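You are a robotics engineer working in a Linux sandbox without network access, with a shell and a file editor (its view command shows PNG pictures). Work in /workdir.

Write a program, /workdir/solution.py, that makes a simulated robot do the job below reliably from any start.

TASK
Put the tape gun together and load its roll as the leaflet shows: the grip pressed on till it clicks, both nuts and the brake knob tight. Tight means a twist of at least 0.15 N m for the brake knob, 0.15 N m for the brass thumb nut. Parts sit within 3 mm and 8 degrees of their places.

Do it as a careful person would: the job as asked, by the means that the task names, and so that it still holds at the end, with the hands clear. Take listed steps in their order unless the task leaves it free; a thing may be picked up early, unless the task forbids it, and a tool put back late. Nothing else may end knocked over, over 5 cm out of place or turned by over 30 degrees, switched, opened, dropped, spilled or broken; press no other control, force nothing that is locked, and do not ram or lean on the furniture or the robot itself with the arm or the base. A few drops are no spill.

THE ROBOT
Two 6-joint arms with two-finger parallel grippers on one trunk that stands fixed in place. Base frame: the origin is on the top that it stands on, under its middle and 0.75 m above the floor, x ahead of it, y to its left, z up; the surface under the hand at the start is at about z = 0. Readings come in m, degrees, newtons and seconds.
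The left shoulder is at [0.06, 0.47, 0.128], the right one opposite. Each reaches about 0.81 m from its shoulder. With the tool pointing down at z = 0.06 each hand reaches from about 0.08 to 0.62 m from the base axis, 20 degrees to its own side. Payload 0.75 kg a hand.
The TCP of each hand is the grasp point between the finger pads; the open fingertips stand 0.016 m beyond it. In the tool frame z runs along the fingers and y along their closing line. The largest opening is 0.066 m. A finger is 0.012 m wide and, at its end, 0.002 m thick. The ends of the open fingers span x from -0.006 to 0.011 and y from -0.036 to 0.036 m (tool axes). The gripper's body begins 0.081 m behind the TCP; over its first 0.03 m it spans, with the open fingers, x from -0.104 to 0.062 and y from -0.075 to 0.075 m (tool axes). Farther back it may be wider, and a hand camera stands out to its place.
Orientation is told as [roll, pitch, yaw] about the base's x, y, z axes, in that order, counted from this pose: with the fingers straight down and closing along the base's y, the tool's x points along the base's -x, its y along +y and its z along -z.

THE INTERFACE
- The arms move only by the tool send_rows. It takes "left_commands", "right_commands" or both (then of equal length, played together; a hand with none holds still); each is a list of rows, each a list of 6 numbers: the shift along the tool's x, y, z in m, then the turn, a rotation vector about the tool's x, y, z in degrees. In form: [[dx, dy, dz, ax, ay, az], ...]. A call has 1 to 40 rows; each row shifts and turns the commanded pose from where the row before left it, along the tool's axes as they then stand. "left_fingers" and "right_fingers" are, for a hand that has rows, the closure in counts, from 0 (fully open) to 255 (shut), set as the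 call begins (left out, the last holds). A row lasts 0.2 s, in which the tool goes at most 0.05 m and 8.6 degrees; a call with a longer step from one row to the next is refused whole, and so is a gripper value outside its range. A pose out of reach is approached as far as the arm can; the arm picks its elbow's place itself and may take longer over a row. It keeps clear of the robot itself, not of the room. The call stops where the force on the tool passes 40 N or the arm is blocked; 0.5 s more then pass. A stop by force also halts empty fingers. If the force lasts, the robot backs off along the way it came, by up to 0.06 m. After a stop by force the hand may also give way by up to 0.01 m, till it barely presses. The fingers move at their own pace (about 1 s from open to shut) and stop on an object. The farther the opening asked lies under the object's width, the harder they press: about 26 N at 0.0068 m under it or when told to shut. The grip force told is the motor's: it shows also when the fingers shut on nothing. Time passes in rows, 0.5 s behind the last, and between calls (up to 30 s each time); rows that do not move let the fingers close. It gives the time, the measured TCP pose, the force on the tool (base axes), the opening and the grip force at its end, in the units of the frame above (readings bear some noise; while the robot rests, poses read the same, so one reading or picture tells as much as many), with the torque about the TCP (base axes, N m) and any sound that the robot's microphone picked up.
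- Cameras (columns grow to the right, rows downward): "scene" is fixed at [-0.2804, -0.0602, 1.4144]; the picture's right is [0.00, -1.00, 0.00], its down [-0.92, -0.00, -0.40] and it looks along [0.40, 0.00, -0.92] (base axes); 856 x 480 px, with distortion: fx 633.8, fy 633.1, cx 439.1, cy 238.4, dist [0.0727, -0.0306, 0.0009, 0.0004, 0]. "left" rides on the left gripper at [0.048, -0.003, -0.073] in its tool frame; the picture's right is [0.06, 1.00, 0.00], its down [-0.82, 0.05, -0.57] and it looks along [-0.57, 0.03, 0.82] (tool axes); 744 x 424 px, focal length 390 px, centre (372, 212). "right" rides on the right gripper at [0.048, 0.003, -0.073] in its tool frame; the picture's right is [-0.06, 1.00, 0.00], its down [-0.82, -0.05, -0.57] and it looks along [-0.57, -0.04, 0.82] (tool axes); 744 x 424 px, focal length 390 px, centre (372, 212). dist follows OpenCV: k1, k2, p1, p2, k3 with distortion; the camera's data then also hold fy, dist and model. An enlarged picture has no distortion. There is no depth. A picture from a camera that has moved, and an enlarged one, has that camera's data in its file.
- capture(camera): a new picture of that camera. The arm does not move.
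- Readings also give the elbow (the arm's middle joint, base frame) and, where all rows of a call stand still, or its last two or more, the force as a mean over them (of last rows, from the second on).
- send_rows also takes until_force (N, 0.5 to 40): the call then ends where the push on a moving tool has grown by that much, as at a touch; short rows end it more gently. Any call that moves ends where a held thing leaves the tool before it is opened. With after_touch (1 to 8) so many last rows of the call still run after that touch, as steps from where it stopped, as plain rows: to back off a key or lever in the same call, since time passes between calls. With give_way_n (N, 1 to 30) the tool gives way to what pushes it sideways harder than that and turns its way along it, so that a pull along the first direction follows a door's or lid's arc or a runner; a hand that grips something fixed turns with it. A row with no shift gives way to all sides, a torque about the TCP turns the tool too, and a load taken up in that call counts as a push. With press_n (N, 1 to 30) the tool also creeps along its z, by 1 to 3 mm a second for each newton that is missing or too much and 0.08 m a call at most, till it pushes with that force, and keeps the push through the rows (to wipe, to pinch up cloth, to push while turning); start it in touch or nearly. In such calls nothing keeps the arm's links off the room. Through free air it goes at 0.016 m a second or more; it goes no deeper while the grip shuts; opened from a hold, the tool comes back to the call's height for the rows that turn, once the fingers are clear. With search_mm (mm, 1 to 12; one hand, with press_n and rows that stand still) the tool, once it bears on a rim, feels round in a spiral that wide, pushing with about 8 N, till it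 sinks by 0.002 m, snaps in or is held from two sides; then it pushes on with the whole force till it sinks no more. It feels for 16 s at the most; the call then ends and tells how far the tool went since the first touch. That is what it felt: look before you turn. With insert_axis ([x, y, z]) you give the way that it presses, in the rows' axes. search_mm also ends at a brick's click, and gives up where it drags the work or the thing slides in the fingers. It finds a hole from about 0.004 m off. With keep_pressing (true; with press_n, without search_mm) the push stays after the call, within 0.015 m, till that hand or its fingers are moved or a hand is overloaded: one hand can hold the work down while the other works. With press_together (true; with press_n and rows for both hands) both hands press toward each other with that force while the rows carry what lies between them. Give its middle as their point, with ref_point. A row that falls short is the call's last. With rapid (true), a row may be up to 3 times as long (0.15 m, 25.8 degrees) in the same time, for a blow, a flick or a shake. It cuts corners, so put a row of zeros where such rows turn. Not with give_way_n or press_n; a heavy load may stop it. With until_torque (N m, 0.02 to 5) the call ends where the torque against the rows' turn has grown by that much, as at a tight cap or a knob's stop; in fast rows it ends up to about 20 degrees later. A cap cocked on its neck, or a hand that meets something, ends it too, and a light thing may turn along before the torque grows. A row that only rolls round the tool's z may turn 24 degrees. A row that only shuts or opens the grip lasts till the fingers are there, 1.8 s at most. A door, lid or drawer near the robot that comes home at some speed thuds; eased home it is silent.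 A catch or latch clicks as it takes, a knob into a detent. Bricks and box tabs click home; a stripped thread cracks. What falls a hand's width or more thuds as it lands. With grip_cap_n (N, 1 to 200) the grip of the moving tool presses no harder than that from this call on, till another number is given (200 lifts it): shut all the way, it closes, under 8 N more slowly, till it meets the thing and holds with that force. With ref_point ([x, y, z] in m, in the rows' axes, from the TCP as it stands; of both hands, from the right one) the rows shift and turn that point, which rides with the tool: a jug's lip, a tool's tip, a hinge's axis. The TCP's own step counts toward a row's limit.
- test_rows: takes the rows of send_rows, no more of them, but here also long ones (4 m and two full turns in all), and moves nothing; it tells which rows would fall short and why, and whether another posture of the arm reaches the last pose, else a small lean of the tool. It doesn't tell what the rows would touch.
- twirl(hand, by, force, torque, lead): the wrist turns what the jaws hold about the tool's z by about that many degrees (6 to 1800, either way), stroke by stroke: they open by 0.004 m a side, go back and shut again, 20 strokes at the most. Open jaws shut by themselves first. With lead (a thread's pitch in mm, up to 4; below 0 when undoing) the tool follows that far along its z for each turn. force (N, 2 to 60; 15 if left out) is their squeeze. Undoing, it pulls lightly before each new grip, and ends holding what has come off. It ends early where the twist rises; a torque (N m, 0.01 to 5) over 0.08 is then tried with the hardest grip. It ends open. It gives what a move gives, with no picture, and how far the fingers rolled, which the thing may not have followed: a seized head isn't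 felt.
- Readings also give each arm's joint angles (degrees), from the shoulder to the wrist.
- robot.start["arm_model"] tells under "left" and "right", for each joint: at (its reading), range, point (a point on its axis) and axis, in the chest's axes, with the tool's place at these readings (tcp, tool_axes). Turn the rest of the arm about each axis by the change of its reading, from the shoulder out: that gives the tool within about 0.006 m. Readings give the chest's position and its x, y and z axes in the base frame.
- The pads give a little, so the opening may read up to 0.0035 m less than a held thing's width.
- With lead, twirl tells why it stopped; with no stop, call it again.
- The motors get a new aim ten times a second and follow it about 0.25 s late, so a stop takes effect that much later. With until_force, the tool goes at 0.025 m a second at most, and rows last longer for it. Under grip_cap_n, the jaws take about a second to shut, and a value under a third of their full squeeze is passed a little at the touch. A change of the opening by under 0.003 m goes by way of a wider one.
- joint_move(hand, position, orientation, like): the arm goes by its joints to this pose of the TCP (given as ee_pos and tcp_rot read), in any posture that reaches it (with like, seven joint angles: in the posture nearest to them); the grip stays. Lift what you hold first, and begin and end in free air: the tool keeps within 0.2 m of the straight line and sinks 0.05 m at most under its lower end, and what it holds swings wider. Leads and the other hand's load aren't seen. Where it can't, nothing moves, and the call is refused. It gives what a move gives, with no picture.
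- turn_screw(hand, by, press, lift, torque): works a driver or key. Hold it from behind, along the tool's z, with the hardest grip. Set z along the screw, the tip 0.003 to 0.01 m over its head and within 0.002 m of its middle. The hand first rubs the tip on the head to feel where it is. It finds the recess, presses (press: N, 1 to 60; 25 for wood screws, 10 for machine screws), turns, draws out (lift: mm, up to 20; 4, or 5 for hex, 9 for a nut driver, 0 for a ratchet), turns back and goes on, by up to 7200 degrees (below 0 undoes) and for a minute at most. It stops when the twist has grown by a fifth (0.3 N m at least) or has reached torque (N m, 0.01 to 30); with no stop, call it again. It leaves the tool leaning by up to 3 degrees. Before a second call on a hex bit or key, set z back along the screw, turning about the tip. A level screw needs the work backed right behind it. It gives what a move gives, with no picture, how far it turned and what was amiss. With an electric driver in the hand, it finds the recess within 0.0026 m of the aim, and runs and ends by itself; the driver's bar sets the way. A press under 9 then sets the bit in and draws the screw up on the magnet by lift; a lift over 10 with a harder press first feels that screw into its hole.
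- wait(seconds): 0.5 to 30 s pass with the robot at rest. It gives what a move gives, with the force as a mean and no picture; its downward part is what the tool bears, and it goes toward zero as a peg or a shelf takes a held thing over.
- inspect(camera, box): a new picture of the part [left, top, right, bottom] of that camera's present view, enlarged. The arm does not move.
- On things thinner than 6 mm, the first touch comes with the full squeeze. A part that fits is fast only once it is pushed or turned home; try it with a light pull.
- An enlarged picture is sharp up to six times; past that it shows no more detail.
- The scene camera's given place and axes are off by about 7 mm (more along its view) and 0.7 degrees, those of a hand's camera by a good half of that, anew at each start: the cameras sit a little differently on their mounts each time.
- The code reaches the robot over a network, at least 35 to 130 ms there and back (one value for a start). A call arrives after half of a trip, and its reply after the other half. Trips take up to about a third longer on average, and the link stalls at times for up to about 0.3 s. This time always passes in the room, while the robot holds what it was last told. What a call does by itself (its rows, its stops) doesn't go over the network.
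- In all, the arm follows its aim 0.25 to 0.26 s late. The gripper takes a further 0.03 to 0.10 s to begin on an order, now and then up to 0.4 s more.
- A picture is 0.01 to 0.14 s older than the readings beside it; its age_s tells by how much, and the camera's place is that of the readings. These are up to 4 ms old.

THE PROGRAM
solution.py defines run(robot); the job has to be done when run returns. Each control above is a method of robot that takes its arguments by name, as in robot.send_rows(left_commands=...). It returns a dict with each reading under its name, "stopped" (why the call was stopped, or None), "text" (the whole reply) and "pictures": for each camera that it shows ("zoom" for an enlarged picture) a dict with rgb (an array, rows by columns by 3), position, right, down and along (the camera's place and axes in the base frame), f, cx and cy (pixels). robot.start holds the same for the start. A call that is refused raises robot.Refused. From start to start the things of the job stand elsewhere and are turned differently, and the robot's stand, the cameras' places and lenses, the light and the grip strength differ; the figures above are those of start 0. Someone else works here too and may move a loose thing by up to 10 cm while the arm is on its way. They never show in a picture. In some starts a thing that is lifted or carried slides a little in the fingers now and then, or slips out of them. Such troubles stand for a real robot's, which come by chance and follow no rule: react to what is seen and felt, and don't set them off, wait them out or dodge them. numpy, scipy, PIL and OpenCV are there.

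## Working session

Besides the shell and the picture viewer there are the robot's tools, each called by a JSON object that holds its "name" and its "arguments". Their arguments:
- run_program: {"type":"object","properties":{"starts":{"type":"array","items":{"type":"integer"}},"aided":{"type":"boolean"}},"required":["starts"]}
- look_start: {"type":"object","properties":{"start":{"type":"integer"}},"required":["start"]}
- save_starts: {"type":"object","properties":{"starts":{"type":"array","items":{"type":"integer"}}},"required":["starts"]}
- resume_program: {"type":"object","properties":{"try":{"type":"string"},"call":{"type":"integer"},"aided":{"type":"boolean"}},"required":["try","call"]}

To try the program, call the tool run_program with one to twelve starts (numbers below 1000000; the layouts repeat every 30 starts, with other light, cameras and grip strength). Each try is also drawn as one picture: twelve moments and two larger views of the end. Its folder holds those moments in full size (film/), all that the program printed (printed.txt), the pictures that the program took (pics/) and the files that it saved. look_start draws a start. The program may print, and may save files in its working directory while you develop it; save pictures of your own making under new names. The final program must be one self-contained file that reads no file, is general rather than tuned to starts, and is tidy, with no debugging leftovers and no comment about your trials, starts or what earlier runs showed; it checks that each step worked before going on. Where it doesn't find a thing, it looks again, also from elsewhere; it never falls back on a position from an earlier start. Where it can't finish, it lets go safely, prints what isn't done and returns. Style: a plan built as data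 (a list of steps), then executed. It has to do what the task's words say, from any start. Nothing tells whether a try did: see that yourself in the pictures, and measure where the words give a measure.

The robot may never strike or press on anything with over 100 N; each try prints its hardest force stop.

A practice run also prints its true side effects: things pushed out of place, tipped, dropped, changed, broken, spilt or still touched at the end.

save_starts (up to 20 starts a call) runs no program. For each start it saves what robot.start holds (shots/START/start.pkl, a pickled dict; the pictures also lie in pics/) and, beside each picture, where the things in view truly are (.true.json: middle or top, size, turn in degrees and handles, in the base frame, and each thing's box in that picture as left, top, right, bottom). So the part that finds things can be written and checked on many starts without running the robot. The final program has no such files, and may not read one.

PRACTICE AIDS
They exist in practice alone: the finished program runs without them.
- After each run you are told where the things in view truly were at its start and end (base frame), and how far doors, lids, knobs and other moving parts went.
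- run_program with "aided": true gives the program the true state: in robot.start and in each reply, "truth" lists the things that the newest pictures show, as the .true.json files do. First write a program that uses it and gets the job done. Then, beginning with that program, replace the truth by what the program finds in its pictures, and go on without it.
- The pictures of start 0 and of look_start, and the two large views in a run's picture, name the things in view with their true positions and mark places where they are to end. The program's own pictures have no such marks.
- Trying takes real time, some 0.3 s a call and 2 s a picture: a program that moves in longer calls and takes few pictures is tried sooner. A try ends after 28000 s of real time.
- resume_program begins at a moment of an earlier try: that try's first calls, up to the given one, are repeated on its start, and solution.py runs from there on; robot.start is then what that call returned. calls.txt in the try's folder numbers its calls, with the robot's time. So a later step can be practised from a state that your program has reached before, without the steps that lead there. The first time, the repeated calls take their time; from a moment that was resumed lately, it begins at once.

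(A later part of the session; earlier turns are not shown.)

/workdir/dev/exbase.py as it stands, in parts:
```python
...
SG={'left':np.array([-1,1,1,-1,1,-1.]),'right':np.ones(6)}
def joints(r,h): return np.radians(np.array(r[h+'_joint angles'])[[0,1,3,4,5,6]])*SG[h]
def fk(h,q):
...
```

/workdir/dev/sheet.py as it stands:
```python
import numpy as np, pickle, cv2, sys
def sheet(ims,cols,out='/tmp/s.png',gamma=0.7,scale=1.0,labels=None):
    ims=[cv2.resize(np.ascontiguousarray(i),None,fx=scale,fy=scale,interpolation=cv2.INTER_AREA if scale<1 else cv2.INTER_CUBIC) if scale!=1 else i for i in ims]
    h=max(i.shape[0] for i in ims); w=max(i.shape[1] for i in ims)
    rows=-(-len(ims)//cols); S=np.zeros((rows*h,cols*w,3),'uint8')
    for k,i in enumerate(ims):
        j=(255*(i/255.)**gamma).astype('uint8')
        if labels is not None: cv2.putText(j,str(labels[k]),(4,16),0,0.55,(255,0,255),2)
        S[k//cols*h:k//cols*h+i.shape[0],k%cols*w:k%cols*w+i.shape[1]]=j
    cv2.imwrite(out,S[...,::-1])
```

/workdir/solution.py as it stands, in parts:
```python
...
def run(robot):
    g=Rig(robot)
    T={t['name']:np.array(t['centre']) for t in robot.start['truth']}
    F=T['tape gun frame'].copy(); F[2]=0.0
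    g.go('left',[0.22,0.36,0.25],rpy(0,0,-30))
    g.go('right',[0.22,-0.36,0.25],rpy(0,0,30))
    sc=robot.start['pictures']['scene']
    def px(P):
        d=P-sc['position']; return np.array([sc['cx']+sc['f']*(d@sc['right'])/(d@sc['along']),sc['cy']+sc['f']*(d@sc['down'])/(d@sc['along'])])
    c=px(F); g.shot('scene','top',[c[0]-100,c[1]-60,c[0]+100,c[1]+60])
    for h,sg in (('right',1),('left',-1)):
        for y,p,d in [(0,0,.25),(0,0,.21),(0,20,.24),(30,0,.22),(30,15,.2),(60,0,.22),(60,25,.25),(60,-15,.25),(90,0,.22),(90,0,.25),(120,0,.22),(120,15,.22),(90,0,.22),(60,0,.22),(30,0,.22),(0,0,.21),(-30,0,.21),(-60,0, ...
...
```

View /tmp/s.png

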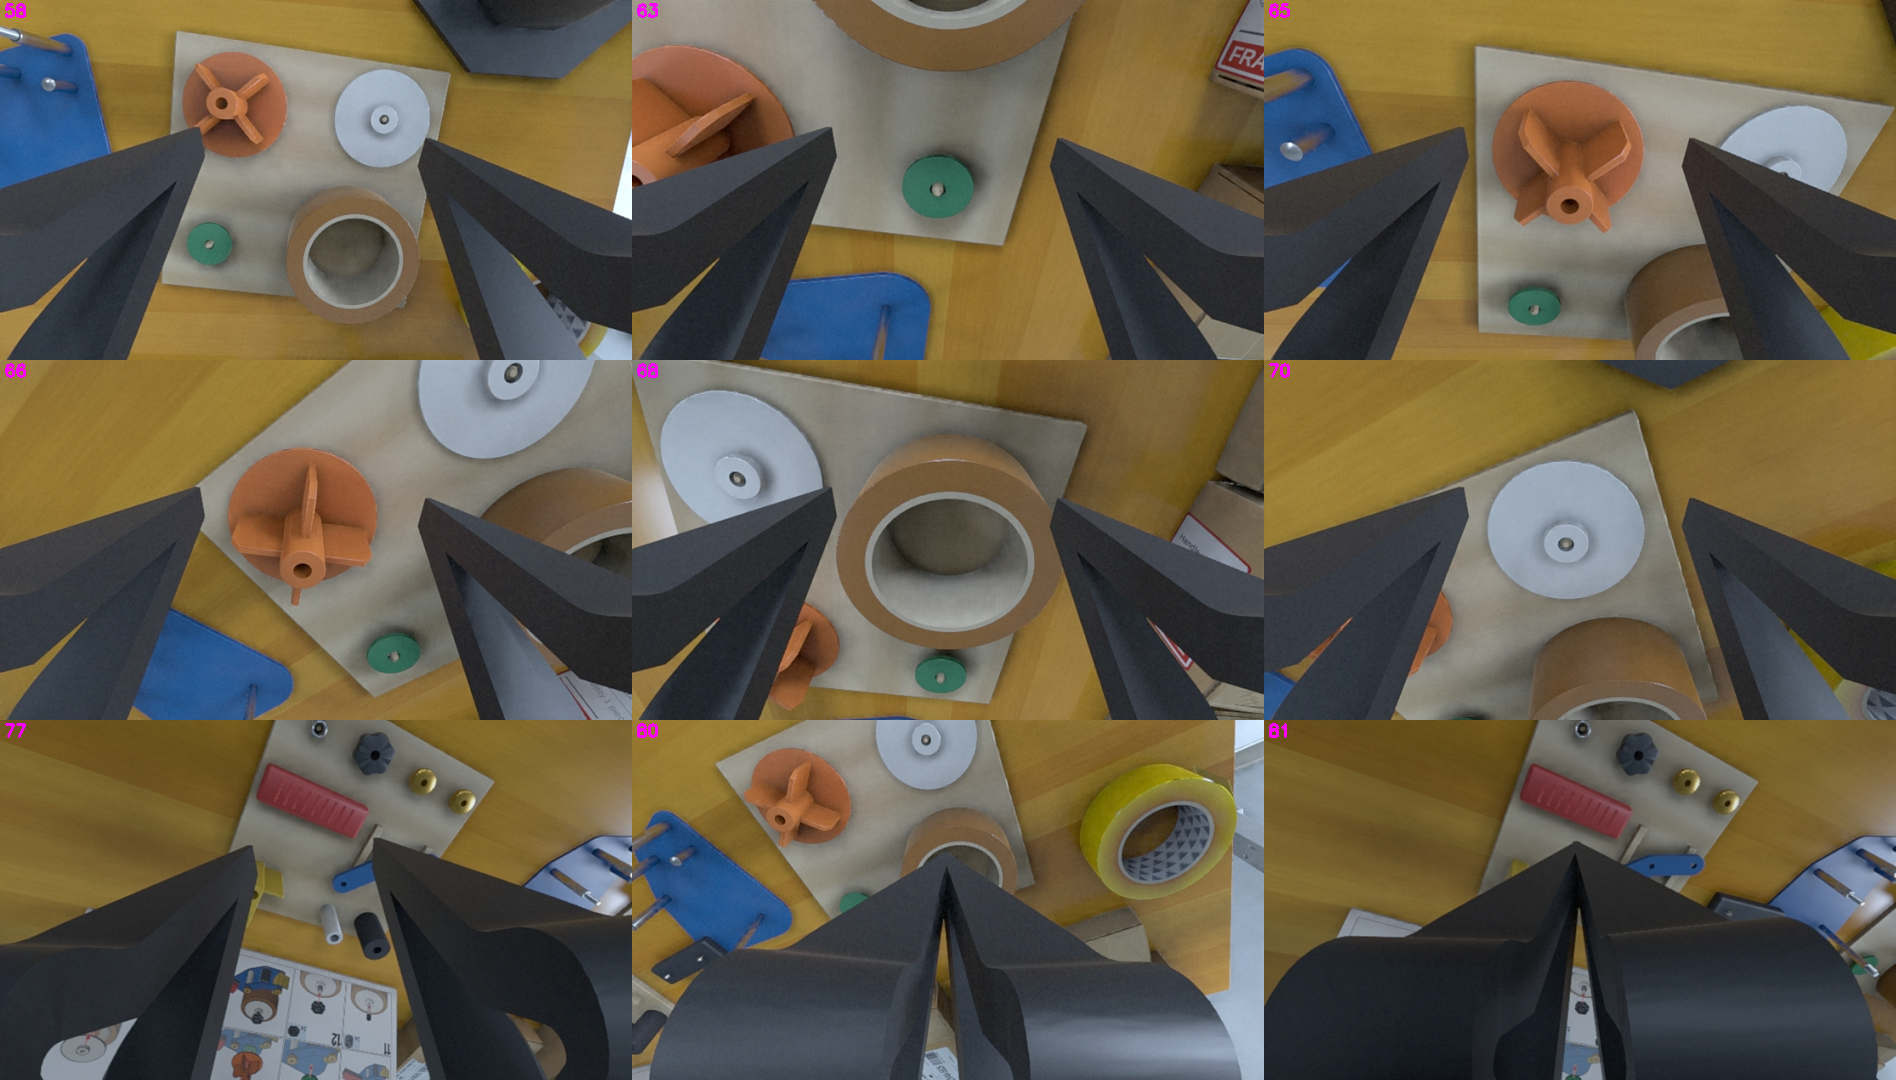

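```bash
cd /workdir; cat > dev/geo.py <<'E'
import numpy as np, cv2, pickle
from scipy.spatial.transform import Rotation as Ro
np.set_printoptions(precision=4,suppress=True,linewidth=200)
def camR(p):
    R=np.c_[p['right'],p['down'],p['along']]; u,_,v=np.linalg.svd(R); return u@v
def back(p,uv,z,R=None,c=None):
    R=camR(p) if R is None else R; c=p['position'] if c is None else c
    uv=np.atleast_2d(uv); d=np.c_[(uv[:,0]-p['cx'])/p['f'],(uv[:,1]-p['cy'])/p['f'],np.ones(len(uv))]@R.T
    return c+d*((z-c[2])/d[:,2])[:,None]
def proj(p,P,R=None,c=None):
    R=camR(p) if R is None else R; c=p['position'] if c is None else c
    X=(np.atleast_2d(P)-c)@R; return X[:,:2]/X[:,2:]*p['f']+[p['cx'],p['cy']]
E
cat > /tmp/m.py <<'E'
import sys; sys.path.insert(0,'dev')
from geo import *
L=pickle.load(open('runs/007_start17/log.pkl','rb'))
p=L[0]['pic']; print({k:v for k,v in p.items() if k!='rgb'},p['rgb'].shape)
im=p['rgb'].astype(float)
m=((im[...,2]>1.5*im[...,0])&(im[...,2]>30)).astype('uint8')
cs,_=cv2.findContours(m,cv2.RETR_EXTERNAL,cv2.CHAIN_APPROX_NONE); c=max(cs,key=len)[:,0]
P=back(p,c+0.5,0.004)
a=np.radians(-86); R=np.array([[np.cos(a),-np.sin(a)],[np.sin(a),np.cos(a)]])
Q=(P[:,:2]-[.248,.004])@R*1000
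print(np.round(cv2.approxPolyDP(Q.astype('float32'),0.6,True)[:,0],1).tolist())
# rectified view
g=np.mgrid[-105:105:.2,-130:130:.2]; X=np.c_[g[1].ravel(),-g[0].ravel()]/1000@R.T+[.248,.004]
uv=proj(p,np.c_[X,np.full(len(X),.004)]).reshape(g[0].shape+(2,)).astype('float32')-.5
o=cv2.remap(p['rgb'],uv[...,0],uv[...,1],cv2.INTER_CUBIC); o=(255*(o/255.)**.6).astype('uint8')
for x in range(-120,121,20): cv2.putText(o,str(x),(650+x*5-10,12),0,.4,(255,0,255)); cv2.line(o,(650+x*5,15),(650+x*5,1050),(255,255,255),1) if x%20==0 else 0
for y in range(-100,101,20): cv2.putText(o,str(y),(0,525-y*5),0,.4,(255,0,255)); cv2.line(o,(25,525-y*5),(1300,525-y*5),(255,255,255),1)
cv2.imwrite('/tmp/s.png',o[...,::-1])
E
python3 /tmp/m.py
```

```text
{'position': array([-0.0141, -0.0468,  1.0993]), 'right': array([ 0.2101, -0.9777,  0.    ]), 'down': array([-0.9459, -0.2032, -0.2528]), 'along': array([ 0.2472,  0.0531, -0.9675]), 'f': 2529.8, 'cx': 416.4, 'cy': 197.1, 'age_s': 0.045} (479, 856, 3)
[[-7.900000095367432, 74.9000015258789], [-89.9000015258789, 83.0], [-98.9000015258789, 81.69999694824219], [-97.0999984741211, 79.5], [-96.0999984741211, 75.80000305175781], [-96.5, 72.4000015258789], [-98.4000015258789, 70.19999694824219], [-100.69999694824219, 69.9000015258789], [-103.69999694824219, 71.30000305175781], [-105.69999694824219, 75.4000015258789], [-105.80000305175781, 78.80000305175781], [-107.5999984741211, 78.5], [-114.5, 73.19999694824219], [-120.19999694824219, 65.5999984741211], [-123.4000015258789, 57.5], [-124.30000305175781, 49.20000076293945], [-106.80000305175781, -81.69999694824219], [-104.80000305175781, -85.9000015258789], [-100.5999984741211, -89.69999694824219], [-94.0999984741211, -91.5], [-88.9000015258789, -90.80000305175781], [-40.099998474121094, -76.5999984741211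], [-34.20000076293945, -71.69999694824219], [-3.200000047683716, -27.899999618530273], [13.300000190734863, 37.099998474121094], [12.600000381469727, 39.400001525878906], [-4.599999904632568, 38.79999923706055], [-6.099999904632568, 39.599998474121094], [-7.300000190734863, 42.20000076293945], [-4.300000190734863, 43.099998474121094], [-7.599999904632568, 44.099998474121094], [-8.199999809265137, 48.20000076293945]]
```

View /tmp/s.png

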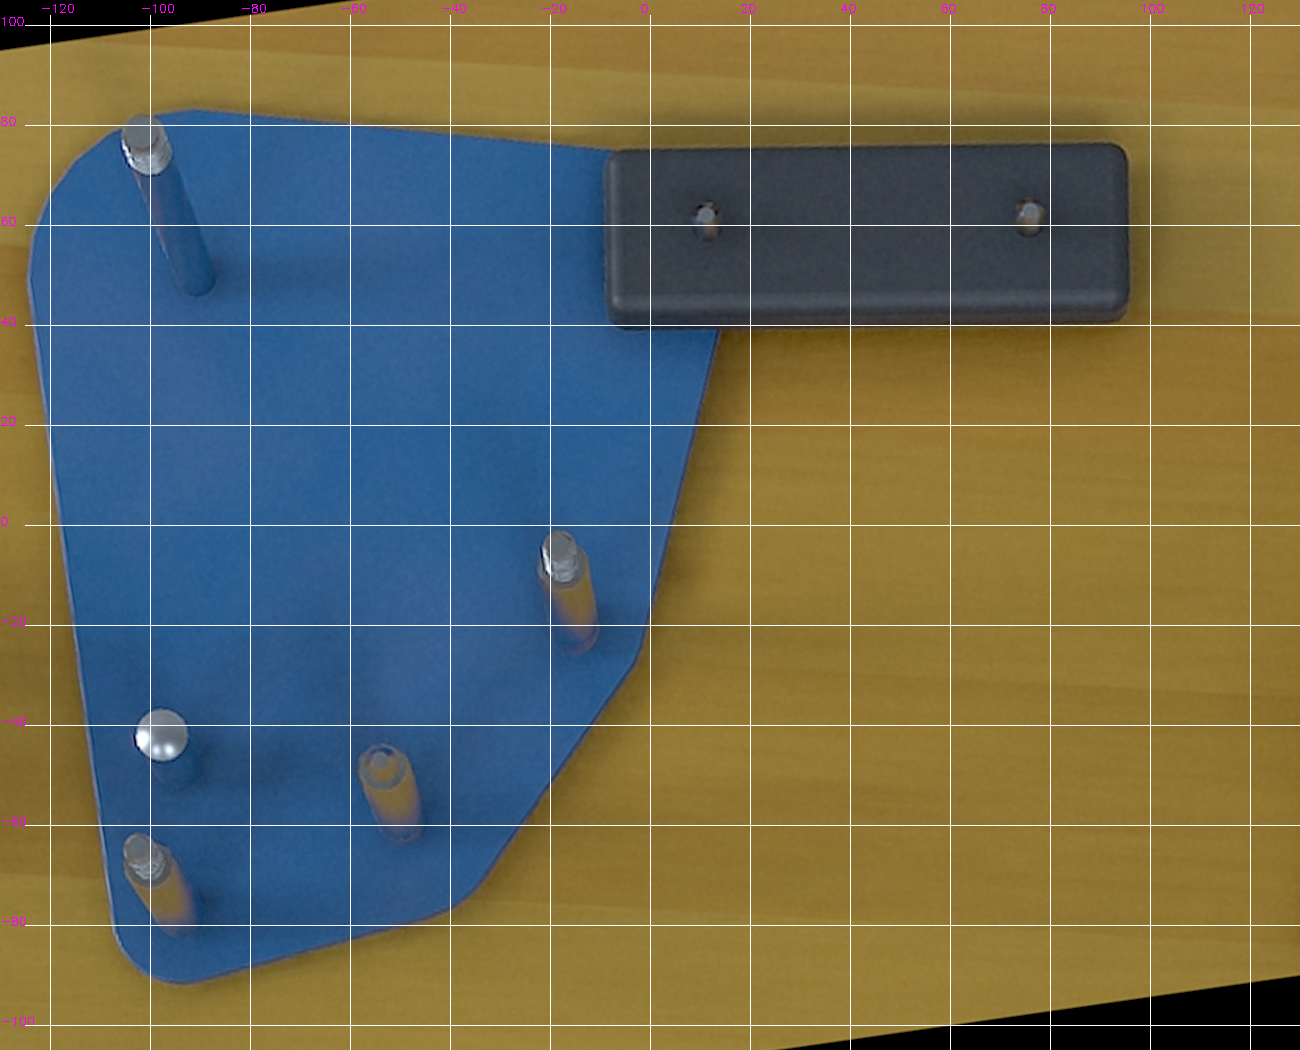

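```bash
cd /workdir; cat >> dev/sheet.py <<'E'
def grid(im,step=50,scale=1.0,gamma=0.6,box=None):
    x0,y0,x1,y1=box or (0,0,im.shape[1],im.shape[0])
    o=cv2.resize((255*(im[y0:y1,x0:x1]/255.)**gamma).astype('uint8'),None,fx=scale,fy=scale,interpolation=cv2.INTER_CUBIC)
    for x in range(-(-x0//step)*step,x1,step):
        cv2.putText(o,str(x),(int((x-x0)*scale)+2,10),0,.35,(255,0,255))
        for y in range(-(-y0//step)*step,y1,step): cv2.drawMarker(o,(int((x-x0)*scale),int((y-y0)*scale)),(0,255,0),0,5)
    for y in range(-(-y0//step)*step,y1,step): cv2.putText(o,str(y),(0,int((y-y0)*scale)-2),0,.35,(255,0,255))
    return o
E
cat > /tmp/m.py <<'E'
import sys; sys.path.insert(0,'dev')
from sheet import *
L=pickle.load(open('runs/007_start17/log.pkl','rb'))
ids=[73,75,77,79]
sheet([grid(L[i]['pic']['rgb'],scale=1.25,gamma=.5) for i in ids],2,'/tmp/s.png',gamma=1)
E
python3 /tmp/m.py
```

```text
(no output)
```

View /tmp/s.png

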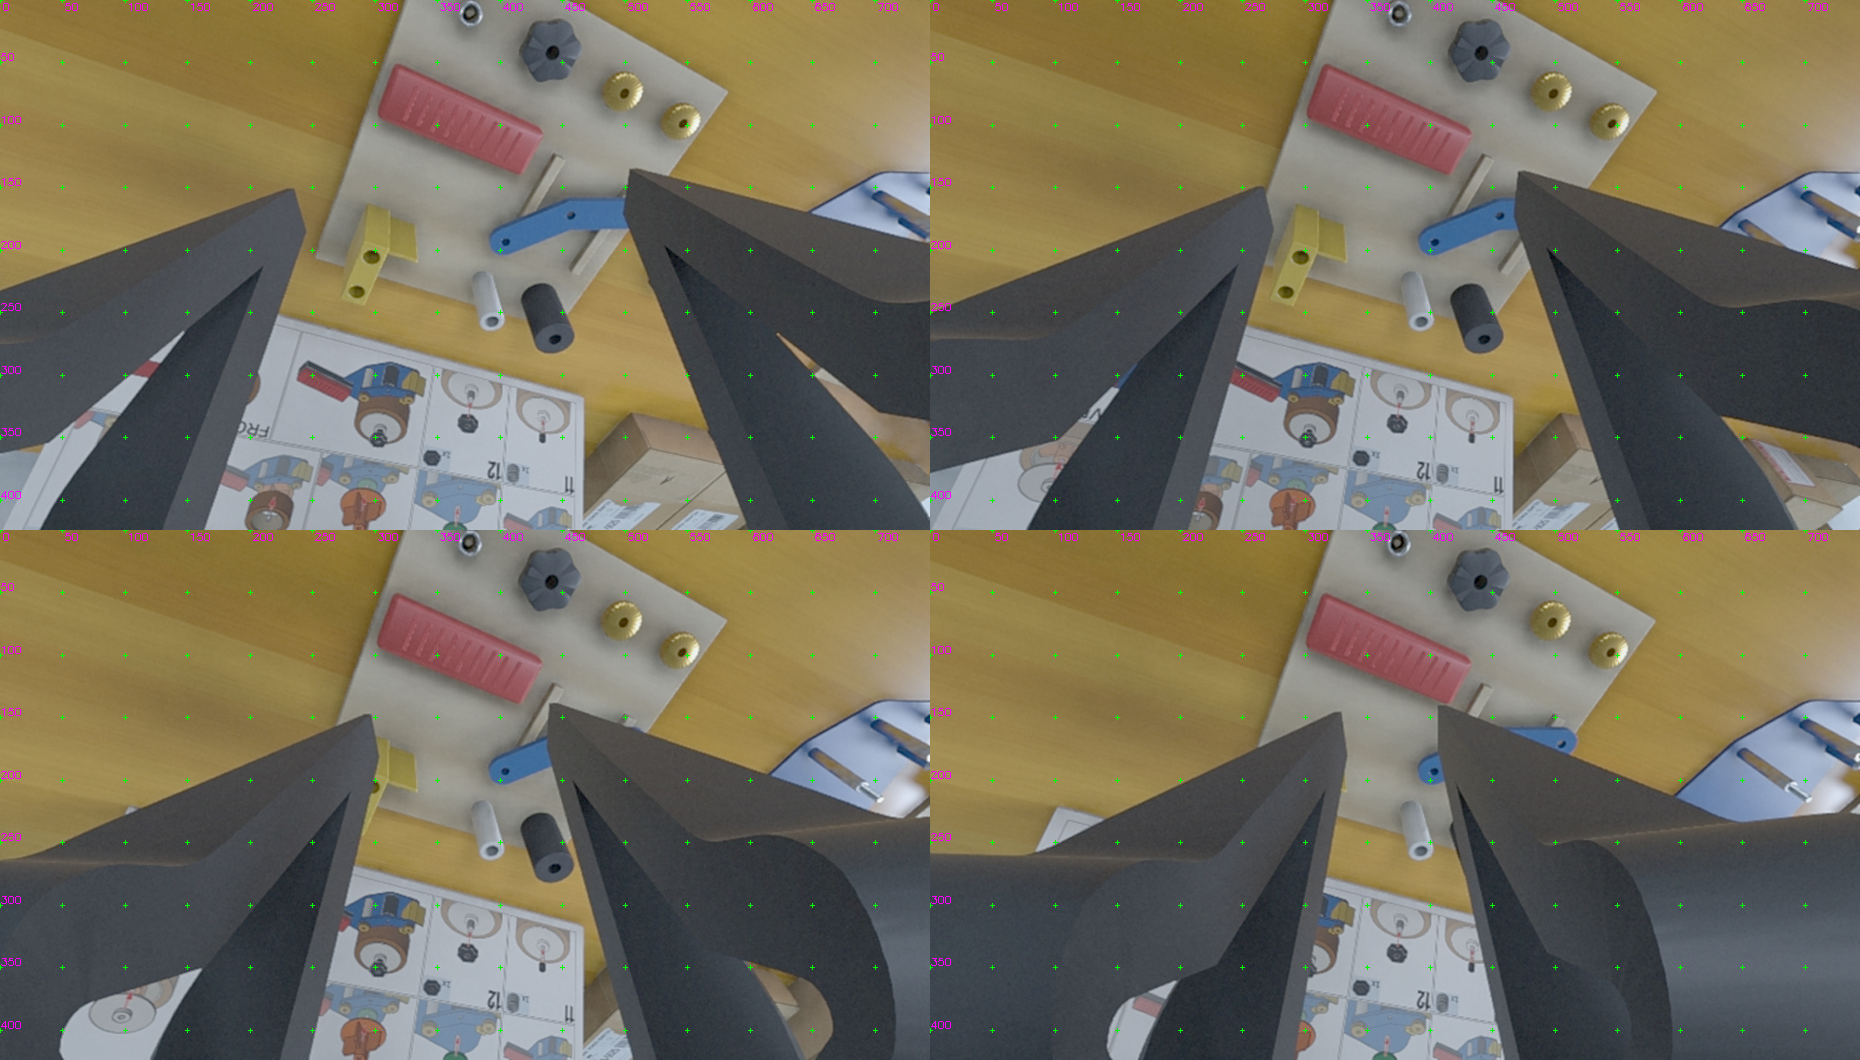

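```bash
cd /workdir; ls dev runs; cat > /tmp/m.py <<'E'
import sys; sys.path.insert(0,'dev')
from geo import *; from sheet import *
from scipy.optimize import least_squares
from scipy.ndimage import map_coordinates
R0=np.diag([-1.,1,-1])
def mount(p,r,h):
    Rt=Ro.from_euler('xyz',r[h+'_tcp_rot'],degrees=True).as_matrix()@R0
    return Rt.T@camR(p), Rt.T@(p['position']-r[h+'_ee_pos'])
V=[]
for st in (17,24,9):
    L=pickle.load(open(f'runs/007_start{st}/log.pkl','rb'))
    for l in L:
        if l['tag']=='fingers' and l['read'][l['cam']+'_gripper_width']>0.01: V.append(((st,l['cam']),l['pic'],*mount(l['pic'],l['read'],l['cam']),l['read'][l['cam']+'_gripper_width']))
for st in range(30):
    s=pickle.load(open(f'shots/{st}/start.pkl','rb'))
    for h in ('left','right'): V.append(((st,h),s['pictures'][h],*mount(s['pictures'][h],s,h),s[h+'_gripper_width']))
pickle.dump(V,open('/tmp/fingerviews.pkl','wb'))
# rough stereo from hand-picked points of start 17 right
pts={'tipnear':[((235,151),(504,136)),((266,149),(471,137)),((297,147),(440,138)),((329,145),(407,140))],
'tipfar':[((244,185),(499,169)),((274,183),(467,170)),((303,181),(438,172)),((333,179),(407,173))],
'base':[(None,None),(None,None),((5,263),(722,232)),((85,258),(648,236))],
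}
vs=[v for v in V if v[0]==(17,'right')][:4]
for n,o in pts.items():
    def res(x):
        out=[]
        for v,pp in zip(vs,o):
            for sg,uv in zip((-1,1),pp):
                if uv: out+=list(proj(v[1],[x[0],sg*(v[4]/2+x[1])+x[3],x[2]],v[2],v[3])[0]-uv)
        return out
    r=least_squares(res,[0,0,0,0]); print(n,r.x*1000,np.std(r.fun))
E
python3 /tmp/m.py
```

```text
dev:
exbase.py
geo.py
sheet.py

runs:
003_start4
004_start4
005_start4
006_start4
007_start17
007_start24
007_start9
tipnear [ 6.4629  0.1108 14.9711 -1.0826] 0.8539172577365562
tipfar [-2.9922  0.0874 14.9173 -1.1604] 1.1511833595943206
base [ 21.4398  19.8462 -41.9064  -0.9165] 2.769746930969695
```

```bash
cd /workdir; cat >> dev/geo.py <<'E'
R0=np.diag([-1.,1,-1])
def rpy(r,p,y): return Ro.from_euler('xyz',[r,p,y],degrees=True).as_matrix()@R0
def mount(p,r,h):
    Rt=rpy(*r[h+'_tcp_rot']); return Rt.T@camR(p), Rt.T@(p['position']-r[h+'_ee_pos'])
def edges(img,uv,n,tint,reach,thr=2.0):
    s=np.arange(-reach-2,reach+2.01,.5,dtype='float32'); t=np.c_[-n[:,1],n[:,0]]; prof=0
    for a in (-1.2,0,1.2):
        g=(uv[:,None]+a*t[:,None]+s[None,:,None]*n[:,None]-.5).astype('float32')
        prof=prof+cv2.remap(img,g[...,0],g[...,1],cv2.INTER_LINEAR,borderMode=cv2.BORDER_REPLICATE)/3
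    d=(prof[:,:-4]+prof[:,1:-3]-prof[:,3:-1]-prof[:,4:])/3; s=s[2:-2]
    tint=np.broadcast_to(tint,(len(uv),3))
    r=np.where(np.any(tint,1)[:,None],np.einsum('nsc,nc->ns',d,tint),np.linalg.norm(d,axis=2))
    pk=(r[:,1:-1]>=r[:,:-2])&(r[:,1:-1]>r[:,2:])&(r[:,1:-1]>thr)
    sc=np.where(pk,np.sqrt(np.abs(r[:,1:-1]))*np.exp(-.5*(s[1:-1]/(.8*reach))**2),0)
    k=sc.argmax(1)+1; i=np.arange(len(uv)); a,b,c=r[i,k-1],r[i,k],r[i,k+1]
    return s[k]+.25*(a-c)/np.minimum(a-2*b+c,-1e-6), np.where(sc.max(1)>0,b,0)
def inside(p,uv,m=4): return (uv[:,0]>m)&(uv[:,0]<p['rgb'].shape[1]-m)&(uv[:,1]>m)&(uv[:,1]<p['rgb'].shape[0]-m)
E
cat > dev/fitfinger.py <<'E'
import sys; sys.path.insert(0,'dev')
from geo import *; from sheet import *
from scipy.optimize import least_squares
V=pickle.load(open('/tmp/fingerviews.pkl','rb'))
keys=sorted({v[0] for v in V})
def model(g,w):
    a,b,t,ix,iy,ox,oy=g; P=[];T=[]
    for sg in (-1,1):
        near=np.array([a,0,16]); far=np.array([b,0,16]); out=near+[0,t,0]
        for A,B,n in [(out+np.array([ox,oy,-1])*40,out+np.array([ox,oy,-1])*2,14),(near+(far-near)*.2,near+(far-near)*.8,5),(far+np.array([ix,iy,-1])*2,far+np.array([ix,iy,-1])*55,14)]:
            X=(A+(B-A)*np.linspace(0,1,n)[:,None])/1000+[0,w/2,0]; P.append(X*[1,sg,1]); T.append(np.tile((B-A)/np.linalg.norm(B-A)*[1,sg,1]*sg,(n,1)))
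    return np.vstack(P),np.vstack(T)
g=np.array([6.,-3.5,1.5,-.27,0,.26,.32]); M={k:np.zeros(6) for k in keys}
def pr(v,g,m,P): return proj(v[1],P,v[2]@Ro.from_rotvec(m[3:]*np.pi/180).as_matrix(),v[3]+m[:3]/1000)
IM=[v[1]['rgb'].astype('float32') for v in V]
from scipy.sparse import lil_matrix
for it,reach in enumerate([25,20,12,8,5,3,3]):
    O=[]
    for v,im in zip(V,IM):
        P,T=model(g,v[4]); uv=pr(v,g,M[v[0]],P); t=pr(v,g,M[v[0]],P+T*1e-4)-uv; t/=np.linalg.norm(t,axis=1)[:,None]; n=np.c_[-t[:,1],t[:,0]]
        s,w=edges(im,uv,n,np.array([-.7,-.7,-.1]),reach,3); ok=(w>0)&inside(v[1],uv)
        O.append((uv+s[:,None]*n,n,ok))
    def res(x):
        out=[]
        for v,(q,n,ok) in zip(V,O):
            k=keys.index(v[0]); out.append(((pr(v,x[:7],x[7+6*k:13+6*k],model(x[:7],v[4])[0])-q)*n).sum(1)*ok)
        return np.r_[np.concatenate(out),x[7:]*np.tile([1/2.5]*3+[1/.3]*3,len(keys))]
    S=lil_matrix((66*len(V)+6*len(keys),7+6*len(keys)))
    for i,v in enumerate(V): k=keys.index(v[0]); S[66*i:66*i+66,:7]=1; S[66*i:66*i+66,7+6*k:13+6*k]=1
    for j in range(6*len(keys)): S[66*len(V)+j,7+j]=1
    r=least_squares(res,np.r_[g,np.concatenate([M[k] for k in keys])],jac_sparsity=S,loss='soft_l1',f_scale=reach/5,max_nfev=15,x_scale='jac')
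    g=r.x[:7]; M={k:r.x[7+6*i:13+6*i] for i,k in enumerate(keys)}
    e=r.fun[:66*len(V)]; print(reach,g,np.median(abs(e[e!=0])),np.mean(e!=0))
A=np.array(list(M.values())); print(A.mean(0),A.std(0)); print({k:M[k].round(2) for k in keys if k[0] in (17,24,9)})
pickle.dump((g,M),open('/tmp/fing.pkl','wb'))
E
time python3 dev/fitfinger.py
```

```text
25 [ 6.1145 -3.3734  2.2219 -0.2357  0.018   0.2486  0.3037] 1.628006645882083 0.9644660894660895
20 [ 6.2248 -3.2542  3.282  -0.2906  0.0593  0.2095  0.405 ] 0.41290161077554455 0.9754689754689755
12 [ 6.3367 -3.1511  3.2959 -0.3359  0.0866  0.2013  0.4339] 0.2192148887733356 0.9642857142857143
8 [ 6.5807 -3.0135  3.0117 -0.3553  0.0971  0.199   0.4422] 0.18016106375029273 0.9518398268398268
5 [ 6.6482 -2.9664  3.0327 -0.3593  0.0996  0.1997  0.4406] 0.14913555879934154 0.94498556998557
3 [ 6.6644 -2.9017  3.1695 -0.3609  0.1005  0.2022  0.4342] 0.127323645668741 0.9345238095238095
3 [ 6.6741 -2.8721  3.2421 -0.3613  0.1007  0.203   0.4317] 0.124642684091538 0.9318181818181818
[ 0.0214  0.4439 -0.6285 -0.3809 -0.1181  0.0335] [2.8152 3.7152 4.3396 1.6641 1.6746 0.3577]
{(9, 'left'): array([-4.74,  2.85,  6.07,  0.16,  0.32, -0.19]), (9, 'right'): array([-4.27,  4.07, -1.17, -0.12, -0.24,  0.01]), (17, 'left'): array([ 4.43, -0.39,  2.31, -0.05,  0.36,  0.43]), (17, 'right'): array([ 0.2 ,  2.34,  0.72,  0.41, -0.71,  0.03]), (24, 'left'): array([-1.32, -0.18,  2.95,  0.  ,  0.1 ,  0.26]), (24, 'right'): array([ 1.78,  0.28, -3.46,  0.24, -0.66, -0.32])}
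real	0m21.287s
user	0m21.158s
sys	0m0.320s
```

```bash
cd /workdir; cat > dev/fitframe.py <<'E'
import sys; sys.path.insert(0,'dev')
from geo import *; from sheet import *
from scipy.optimize import least_squares, minimize
from scipy.sparse import lil_matrix
from scipy.spatial import ConvexHull
FG,FM=pickle.load(open('/tmp/fing.pkl','rb'))
G0=dict(rA=34,xC=-3.5,yC=-128,rC=14,xM=41,yM=-108,rM=20,xW=76,yW=-71.5,rW=12,x1=103,y2=24.5,h=4,hx0=83,hx1=187,hy0=-11,hy1=23,hz=14,xS=-4,yS=-98,rp=4,rs=5,ax=0,ay=0,cx=0,cy=0,mx=0,my=0,wx=0,wy=0)
names=list(G0)
def tang(a,ra,b,rb):
    d=b-a; L=np.linalg.norm(d); return np.arctan2(d[1],d[0])-np.arccos((ra-rb)/L)
def outline(g):
    C=[(np.array([83.,g['y2']]),0),(np.zeros(2),g['rA']),(np.array([g['xC'],g['yC']]),g['rC']),(np.array([g['xM'],g['yM']]),g['rM']),(np.array([g['xW'],g['yW']]),g['rW']),(np.array([g['x1'],-12.]),0)]
    an=np.unwrap([tang(*C[i],*C[i+1]) for i in range(5)]); P=[];N=[]
    for i in range(5):
        n=np.array([np.cos(an[i]),np.sin(an[i])]); a=C[i][0]+n*C[i][1]; b=C[i+1][0]+n*C[i+1][1]; k=[20,32,12,13,15][i]
        P.append(a+(b-a)*((np.arange(k)+.5)/k)[:,None]); N.append(np.tile(n,(k,1)))
        if i<4:
            k=[15,6,3,2][i]; t=an[i]+(an[i+1]-an[i])*(np.arange(k)+.5)/k; n=np.c_[np.cos(t),np.sin(t)]; P.append(C[i+1][0]+n*C[i+1][1]); N.append(n)
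    return np.vstack(P),np.vstack(N)
def posts(g): return [(g['ax'],g['ay'],g['rp'],8,80),(g['xC']+g['cx'],g['yC']+g['cy'],g['rp'],8,54),(g['xM']+g['mx'],g['yM']+g['my'],g['rp'],8,54),(g['xW']+g['wx'],g['yW']+g['wy'],g['rp'],8,54),(g['xS'],g['yS'],g['rs'],8,28)]
def model(g,eye):
    P,N=outline(g); front=((eye[:2]-P)*N).sum(1)>0
    Ps=[np.c_[P,np.where(front,0,g['h'])]]; Ts=[np.c_[-N[:,1],N[:,0],0*N[:,0]]]; kind=[np.zeros(len(P))]
    for x,y,r,z0,z1 in posts(g):
        d=eye[:2]-[x,y]; L=np.linalg.norm(d); a=np.arctan2(d[1],d[0]); b=np.arccos(min(r/L,1))
        for sg in (-1,1):
            z=np.linspace(z0,z1,10); Ps.append(np.c_[np.tile([x+r*np.cos(a+sg*b),y+r*np.sin(a+sg*b)],(10,1)),z]); Ts.append(np.tile([0,0,sg],(10,1))); kind.append(np.full(10,1 if L>40 else -1))
    rr=4.
    for A,B,n,k in [((g['hx0']+25,g['hy0']),(g['hx1']-5,g['hy0']),(0,-1),16),((g['hx1'],g['hy0']+5),(g['hx1'],g['hy1']-5),(1,0),6),((g['hx1']-5,g['hy1']),(g['hx0']+5,g['hy1']),(0,1),20),((g['hx0'],g['hy1']-5),(g['hx0'],g['hy0']+5),(-1,0),6)]:
        A,B,n=map(np.array,(A,B,n)); p=A+(B-A)*np.linspace(0,1,k)[:,None]; d=((eye[:2]-p)*n).sum(1); fr=d>0
        zc=np.where(fr,rr,g['hz']-rr); v=np.c_[eye[2]-zc,-(d+rr)]; v/=np.linalg.norm(v,axis=1)[:,None]
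        Ps.append(np.c_[p+n*(v[:,:1]-1)*rr,zc+v[:,1]*rr]); Ts.append(np.tile([-n[1],n[0],0],(k,1))); kind.append(np.where(fr,-1,2))
    return np.vstack(Ps)/1000,np.vstack(Ts),np.concatenate(kind)
def fmask(v):
    l=v['l']; Rm,cm=mount(l['pic'],l['read'],l['cam']); m=FM[(v['st'],l['cam'])]; Rm=Rm@Ro.from_rotvec(np.radians(m[3:])).as_matrix(); cm=cm+m[:3]/1000
    a,b,t,ix,iy,ox,oy=FG; M=np.zeros(l['pic']['rgb'].shape[:2],'uint8'); w=33
    for sg in (-1,1):
        P=np.array([[a+ox*60,w+t+oy*60,-44],[a,w+t,16],[a,w,16],[b,w,16],[b+ix*62,w+iy*62,-46],[-20,w+30,-46]])*[1,sg,1]/1000
        cv2.fillPoly(M,[proj(l['pic'],P,Rm,cm).round().astype('int32')],1)
    return cv2.dilate(M,np.ones((13,13),'uint8')),Rm,cm
def load(st,run='007'):
    out=[]
    for i,l in enumerate(pickle.load(open(f'runs/{run}_start{st}/log.pkl','rb'))):
        if l['tag']!='frame': continue
        t=[t for t in l['truth'] if t['name']=='tape gun frame'][0]; Rf=Ro.from_euler('z',t['yaw'],degrees=True).as_matrix(); pf=np.array([*t['centre'][:2],0])+Rf@[-.077,.054,0]
        v=dict(st=st,i=i,l=l,Rf=Rf,pf=pf,R=Rf.T@camR(l['pic']),c=Rf.T@(l['pic']['position']-pf),im=l['pic']['rgb'].astype('float32')); v['mask'],v['Rm'],v['cm']=fmask(v); out.append(v)
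    return out
def step(v,x): return v['R']@Ro.from_rotvec(x[3:]*.01).as_matrix(), v['c']+x[:3]*.001
def observe(v,g,reach,kinds=(0,1,2)):
    p=v['l']['pic']; P,T,k=model(g,v['c']*1000); uv=proj(p,P,v['R'],v['c']); t=proj(p,P+T*1e-4,v['R'],v['c'])-uv; t/=np.linalg.norm(t,axis=1)[:,None]; n=np.c_[-t[:,1],t[:,0]]
    tint=np.array([[-.7,-.1,.7],[0,0,0],[-.7,-.7,0],[0,0,0]])[k.astype(int)]
    s,w=edges(v['im'],uv,n,tint,reach,3); ok=(w>0)&inside(p,uv)&np.isin(k,kinds); ij=np.clip(uv.astype(int),0,[743,423]); ok&=v['mask'][ij[:,1],ij[:,0]]==0
    return uv+s[:,None]*n,n,ok,P
if __name__=='__main__':
    V=load(17)+load(24)+load(9); g=dict(G0)
    for v in V:
        im=v['im']; blue=((im[...,2]>1.35*im[...,0])&(im[...,2]-im[...,0]>12)&(v['mask']==0)).astype('float32'); sc=cv2.GaussianBlur(np.where(v['mask']>0,0,2*blue-1),(0,0),2)
        P,N=outline(g); pts=np.c_[np.vstack([P-N*3,P-N*8,P+N*3]),np.full(3*len(P),3)]/1000; sg=np.repeat([1,1,-1],len(P))
        best=None
        for a in np.arange(-14,14.1,1.5):
            for b in np.arange(-14,14.1,1.5):
                for c in (-5,0,5):
                    R,_=step(v,np.array([0,0,0,a,b,c])); uv=proj(v['l']['pic'],pts,R,v['c']); ok=inside(v['l']['pic'],uv); ij=uv[ok].astype(int); s=(sc[ij[:,1],ij[:,0]]*sg[ok]).sum()
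                    if best is None or s>best[0]: best=(s,R)
        v['R']=best[1]
        for reach,kinds in [(14,(0,)),(10,(0,2)),(6,(0,2)),(4,(0,1,2)),(3,(0,1,2))]:
            q,n,ok,P=observe(v,g,reach,kinds)
            r=least_squares(lambda x:np.r_[((proj(v['l']['pic'],P,*step(v,x))-q)*n).sum(1)*ok,x*.03],np.zeros(6),loss='cauchy',f_scale=reach/5); v['R'],v['c']=step(v,r.x)
        v['good']=np.sum(ok&(abs(r.fun[:-6])<.7))
    print([int(v['good']) for v in V]); V=[v for v in V if v['good']>110]
    for reach in (4,3,2.5,2):
        O=[observe(v,g,reach) for v in V]; ng=len(names); m=len(O[0][0])
        def res(x):
            gg=dict(zip(names,x[:ng])); out=[]
            for i,(v,(q,n,ok,_)) in enumerate(zip(V,O)):
                out.append(((proj(v['l']['pic'],model(gg,v['c']*1000)[0],*step(v,x[ng+6*i:ng+6*i+6]))-q)*n).sum(1)*ok)
            return np.r_[np.concatenate(out),(x[:ng]-list(G0.values()))*.3,(gg['rA']+gg['rC']-gg['yC']-176)*50,(gg['hy0']+gg['hy1']-12)*.1]
        S=lil_matrix((m*len(V)+ng+2,ng+6*len(V))); S[:,:ng]=1
        for i in range(len(V)): S[m*i:m*i+m,ng+6*i:ng+6*i+6]=1
        r=least_squares(res,np.r_[list(g.values()),np.zeros(6*len(V))],jac_sparsity=S,loss='soft_l1',f_scale=.3,max_nfev=8,x_scale='jac')
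        g=dict(zip(names,r.x[:ng]))
        for i,v in enumerate(V): v['R'],v['c']=step(v,r.x[ng+6*i:ng+6*i+6])
        e=r.fun[:m*len(V)]; print(np.median(abs(e[e!=0])),{k:round(float(x),2) for k,x in g.items()})
    for v in V: del v['im']
    pickle.dump((g,V),open('/tmp/frameba.pkl','wb'))
E
time python3 dev/fitframe.py
```

```text
[116, 104, 111, 123, 108, 122, 122, 150, 156, 157, 143, 143, 121, 126, 122, 118, 99, 148, 133, 131, 128, 108, 131, 146, 158, 170, 108, 98, 145, 124, 127, 134, 130, 121, 148, 106, 127, 112, 101, 125, 143, 148, 165, 137, 127, 151, 128, 125, 105, 114, 150, 111, 121, 116, 107, 121, 130, 117, 149, 115, 99, 120, 115, 107, 126, 123, 125, 112, 127, 104, 104, 108, 117, 125, 163, 166, 155, 149, 145, 121, 120, 106, 105, 161, 70, 134, 76, 103, 109, 145, 156, 156, 103, 109, 145, 104, 55, 138, 118, 107]
0.18688892796338907 {'rA': 33.81, 'xC': -4.37, 'yC': -128.24, 'rC': 13.87, 'xM': 38.58, 'yM': -108.08, 'rM': 22.43, 'xW': 76.05, 'yW': -72.15, 'rW': 12.98, 'x1': 104.91, 'y2': 24.83, 'h': 3.11, 'hx0': 83.9, 'hx1': 187.63, 'hy0': -11.5, 'hy1': 22.24, 'hz': 14.7, 'xS': -4.53, 'yS': -98.22, 'rp': 4.25, 'rs': 4.79, 'ax': -0.01, 'ay': -0.2, 'cx': 0.06, 'cy': -0.42, 'mx': 2.2, 'my': -1.4, 'wx': 0.2, 'wy': -0.05}
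0.1577139585825323 {'rA': 33.61, 'xC': -4.7, 'yC': -128.29, 'rC': 13.87, 'xM': 39.12, 'yM': -109.02, 'rM': 21.46, 'xW': 75.74, 'yW': -72.09, 'rW': 13.45, 'x1': 105.3, 'y2': 24.68, 'h': 3.25, 'hx0': 84.62, 'hx1': 187.75, 'hy0': -11.93, 'hy1': 21.65, 'hz': 15.39, 'xS': -4.74, 'yS': -98.26, 'rp': 4.53, 'rs': 4.76, 'ax': 0.05, 'ay': -0.04, 'cx': -0.04, 'cy': -0.28, 'mx': 1.37, 'my': -1.03, 'wx': 0.23, 'wy': -0.12}
0.14357986092902736 {'rA': 33.57, 'xC': -4.74, 'yC': -128.77, 'rC': 13.87, 'xM': 39.54, 'yM': -109.7, 'rM': 21.14, 'xW': 75.74, 'yW': -72.21, 'rW': 13.85, 'x1': 105.76, 'y2': 24.66, 'h': 3.38, 'hx0': 85.11, 'hx1': 188.4, 'hy0': -12.1, 'hy1': 21.53, 'hz': 15.62, 'xS': -4.63, 'yS': -98.6, 'rp': 4.77, 'rs': 4.77, 'ax': -0.0, 'ay': 0.22, 'cx': 0.06, 'cy': -0.07, 'mx': 1.06, 'my': -0.97, 'wx': 0.21, 'wy': -0.26}
0.12878307027005884 {'rA': 33.68, 'xC': -4.82, 'yC': -128.46, 'rC': 13.91, 'xM': 39.35, 'yM': -109.34, 'rM': 21.2, 'xW': 75.56, 'yW': -72.02, 'rW': 13.77, 'x1': 105.45, 'y2': 24.71, 'h': 3.17, 'hx0': 84.83, 'hx1': 187.92, 'hy0': -11.95, 'hy1': 21.62, 'hz': 15.45, 'xS': -4.7, 'yS': -98.33, 'rp': 4.83, 'rs': 4.76, 'ax': -0.44, 'ay': 0.54, 'cx': 0.04, 'cy': -0.04, 'mx': 1.04, 'my': -1.06, 'wx': 0.06, 'wy': -0.22}
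real	0m46.896s
user	0m51.473s
sys	0m0.531s
```

```bash
cd /workdir; cat > dev/fitframe2.py <<'E'
import sys; sys.path.insert(0,'dev')
import fitframe as F
from fitframe import *
g,V=pickle.load(open('/tmp/frameba.pkl','rb'))
for v in V: v['im']=v['l']['pic']['rgb'].astype('float32')
g['ra']=4.; g['rp']=5.; names=list(g)
F.posts=lambda g:[(g['ax'],g['ay'],g['ra'],8,80),(g['xC']+g['cx'],g['yC']+g['cy'],g['rp'],8,54),(g['xM']+g['mx'],g['yM']+g['my'],g['rp'],8,54),(g['xW']+g['wx'],g['yW']+g['wy'],g['rp'],8,54),(g['xS'],g['yS'],g['rs'],8,26)]
ng=len(names)
for reach in (3,3,2.5,2,2,2,2,2):
  O=[observe(v,g,reach) for v in V]
  for inner in range(2):
    H=np.zeros((ng+6*len(V),)*2); b=np.zeros(len(H)); E=[]
    for i,(v,(q,n,ok,_)) in enumerate(zip(V,O)):
        f=lambda gg,x:((proj(v['l']['pic'],model(gg,v['c']*1000)[0],*step(v,x))-q)*n).sum(1)*ok
        e=f(g,np.zeros(6)); J=np.array([(f({**g,k:g[k]+.01},np.zeros(6))-e)/.01 for k in names]+[(f(g,d*.01)-e)/.01 for d in np.eye(6)]).T
        w=1/(1+(e/.35)**2); ix=np.r_[:ng,ng+6*i:ng+6*i+6]; H[np.ix_(ix,ix)]+=J.T@(J*w[:,None]); b[ix]+=J.T@(w*e); E.append(e[ok])
    for c,t in [({'rA':1,'rC':1,'yC':-1},176),({'xC':1,'xS':-1,'cx':1},0)][:1]:
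        j=np.zeros(len(H)); 
        for k in c: j[names.index(k)]=c[k]
        H+=1e4*np.outer(j,j); b+=1e4*j*(sum(g[k]*c[k] for k in c)-t)
    H+=np.eye(len(H))*1e-2; x=-np.linalg.solve(H,b); g={k:g[k]+x[i] for i,k in enumerate(names)}
    for i,v in enumerate(V): v['R'],v['c']=step(v,x[ng+6*i:ng+6*i+6])
  E=np.concatenate(E); print(np.median(abs(E)).round(3),end=' ')
print({k:round(float(x),2) for k,x in g.items()})
for v in V: del v['im']
pickle.dump((g,V),open('/tmp/frameba2.pkl','wb'))
for v in V:
    if v['st']!=17: continue
    l=v['l']; h=l['cam']; Rt=v['Rf']@v['R']@v['Rm'].T; pt=v['Rf']@v['c']+v['pf']-Rt@v['cm']
    Rr=rpy(*l['read'][h+'_tcp_rot']); print(v['i'],h[0],np.array(l['read'][h+'_joint angles'])[[0,1,3,4,5,6]],((pt-l['read'][h+'_ee_pos'])*1000).round(1),Ro.from_matrix(Rt@Rr.T).as_rotvec(degrees=True).round(1))
E
time python3 dev/fitframe2.py
```

```text
0.108 0.102 0.1 0.099 0.099 0.099 0.099 0.099 {'rA': 33.75, 'xC': -4.94, 'yC': -128.3, 'rC': 13.94, 'xM': 38.99, 'yM': -108.81, 'rM': 21.69, 'xW': 70.71, 'yW': -69.68, 'rW': 18.99, 'x1': 105.36, 'y2': 24.77, 'h': 2.89, 'hx0': 84.8, 'hx1': 187.73, 'hy0': -11.81, 'hy1': 21.69, 'hz': 15.22, 'xS': -4.67, 'yS': -98.17, 'rp': 4.93, 'rs': 4.76, 'ax': -0.05, 'ay': 0.09, 'cx': 0.02, 'cy': -0.01, 'mx': 1.26, 'my': -1.44, 'wx': 4.71, 'wy': -2.43, 'ra': 3.8}
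1 r [78.8 25.5 68.4 -0.7 86.3 78.6] [-4.7 -4.7  3.9] [ 1.4  5.  -4.2]
3 r [ 65.9  34.7  52.4  17.5 100.6  67.9] [-2.6 -3.3  9.1] [ 1.8  4.6 -3.5]
4 r [74.4 21.7 81.7 -0.6 78.2 45.1] [-4.8 -4.4  3.5] [ 1.7  4.9 -5. ]
6 r [69.8 18.2 86.7 -0.5 76.9 10.4] [-4.5 -3.9  2.9] [ 2.   4.8 -5.2]
7 r [ 72.7   1.  112.1  -4.5  53.8  15. ] [-3.3 -5.   1.1] [ 2.   5.2 -5.7]
8 r [ 64.8  16.7  86.8  -0.6  76.2 -24.9] [-3.9 -3.7  2.2] [ 2.3  4.8 -5. ]
9 r [ 63.7  15.   86.8  -0.5  79.8 -26.2] [-4.1 -3.7  2.2] [ 2.4  4.7 -4.9]
10 r [ 61.   22.6  77.6  -0.5  79.9 -59. ] [-2.5 -3.3  2.6] [ 2.4  4.8 -4.8]
11 r [ 68.8  32.5  59.5 -12.3  97.3 -51.7] [-2.9 -5.2 -0.2] [ 2.2  4.5 -4.2]
12 r [ 65.   19.3  85.3  -0.8  76.9 -25. ] [-3.7 -3.6  2.5] [ 2.2  4.7 -5.1]
13 r [69.8 17.9 87.3 -0.6 76.1 10. ] [-4.5 -3.9  2.7] [ 2.   4.8 -5.2]
14 r [74.5 19.6 82.4 -0.8 78.1 44.5] [-5.  -4.5  3.5] [ 1.7  5.  -4.9]
15 r [76.3 27.4 71.6 -0.8 81.1 76.3] [-4.6 -4.3  3.8] [ 1.6  4.9 -4.6]
16 r [ 76.2  36.3  56.6  -0.6  87.4 106.1] [-3.7 -3.8  3.8] [ 1.5  4.9 -4.2]
40 l [78.5 23.2 71.6  0.  84.8 78.4] [1.  2.1 0.3] [ 0.9 -0.5  1.4]
41 l [76.1 25.3 73.5  0.  80.5 75.9] [0.8 2.  0.3] [ 1.  -0.4  1.3]
42 l [65.4 32.3 56.1 18.2 99.2 67.1] [ 0.2  3.1 -0.1] [ 1.6 -0.3  0.9]
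43 l [74.3 19.8 84.2 -0.3 77.3 44.7] [ 1.1  2.3 -0.3] [ 0.9 -0.4  1.3]
45 l [69.4 16.2 89.1  0.  76.   9.5] [1.7 2.3 0.2] [ 1.1 -0.1  1.3]
46 l [ 72.1  -1.3 114.2  -3.9  53.2  14.1] [ 2.   2.2 -0.8] [0.8 0.2 1.2]
47 l [ 64.3  15.2  88.4   0.1  75.9 -25.7] [2.  2.5 0. ] [1.1 0.2 1.2]
48 l [ 63.4  13.3  88.4   0.1  79.2 -26.6] [1.9 2.7 0.1] [1.2 0.1 1.3]
51 l [ 64.5  17.2  87.7  -0.3  76.5 -25.9] [2.1 2.7 0. ] [1.1 0.2 1.2]
52 l [69.4 16.3 89.  -0.1 75.8  9.4] [1.6 2.5 0. ] [ 1.1 -0.1  1.3]
53 l [74.1 17.6 85.  -0.1 76.8 44.2] [ 1.1  2.7 -0.2] [ 0.9 -0.3  1.3]
54 l [75.9 25.1 74.7 -0.1 79.6 75.7] [0.9 1.8 0.3] [ 1.  -0.4  1.4]
55 l [ 75.9  33.6  60.4  -0.1  85.6 105.6] [0.5 1.5 0.5] [ 1.  -0.3  1.4]
56 l [ 74.2  42.8  44.2  -0.1  92.6 133.8] [ 0.5  1.6 -0.4] [ 1.2 -0.5  1.5]
real	0m32.152s
user	0m31.827s
sys	0m0.200s
```

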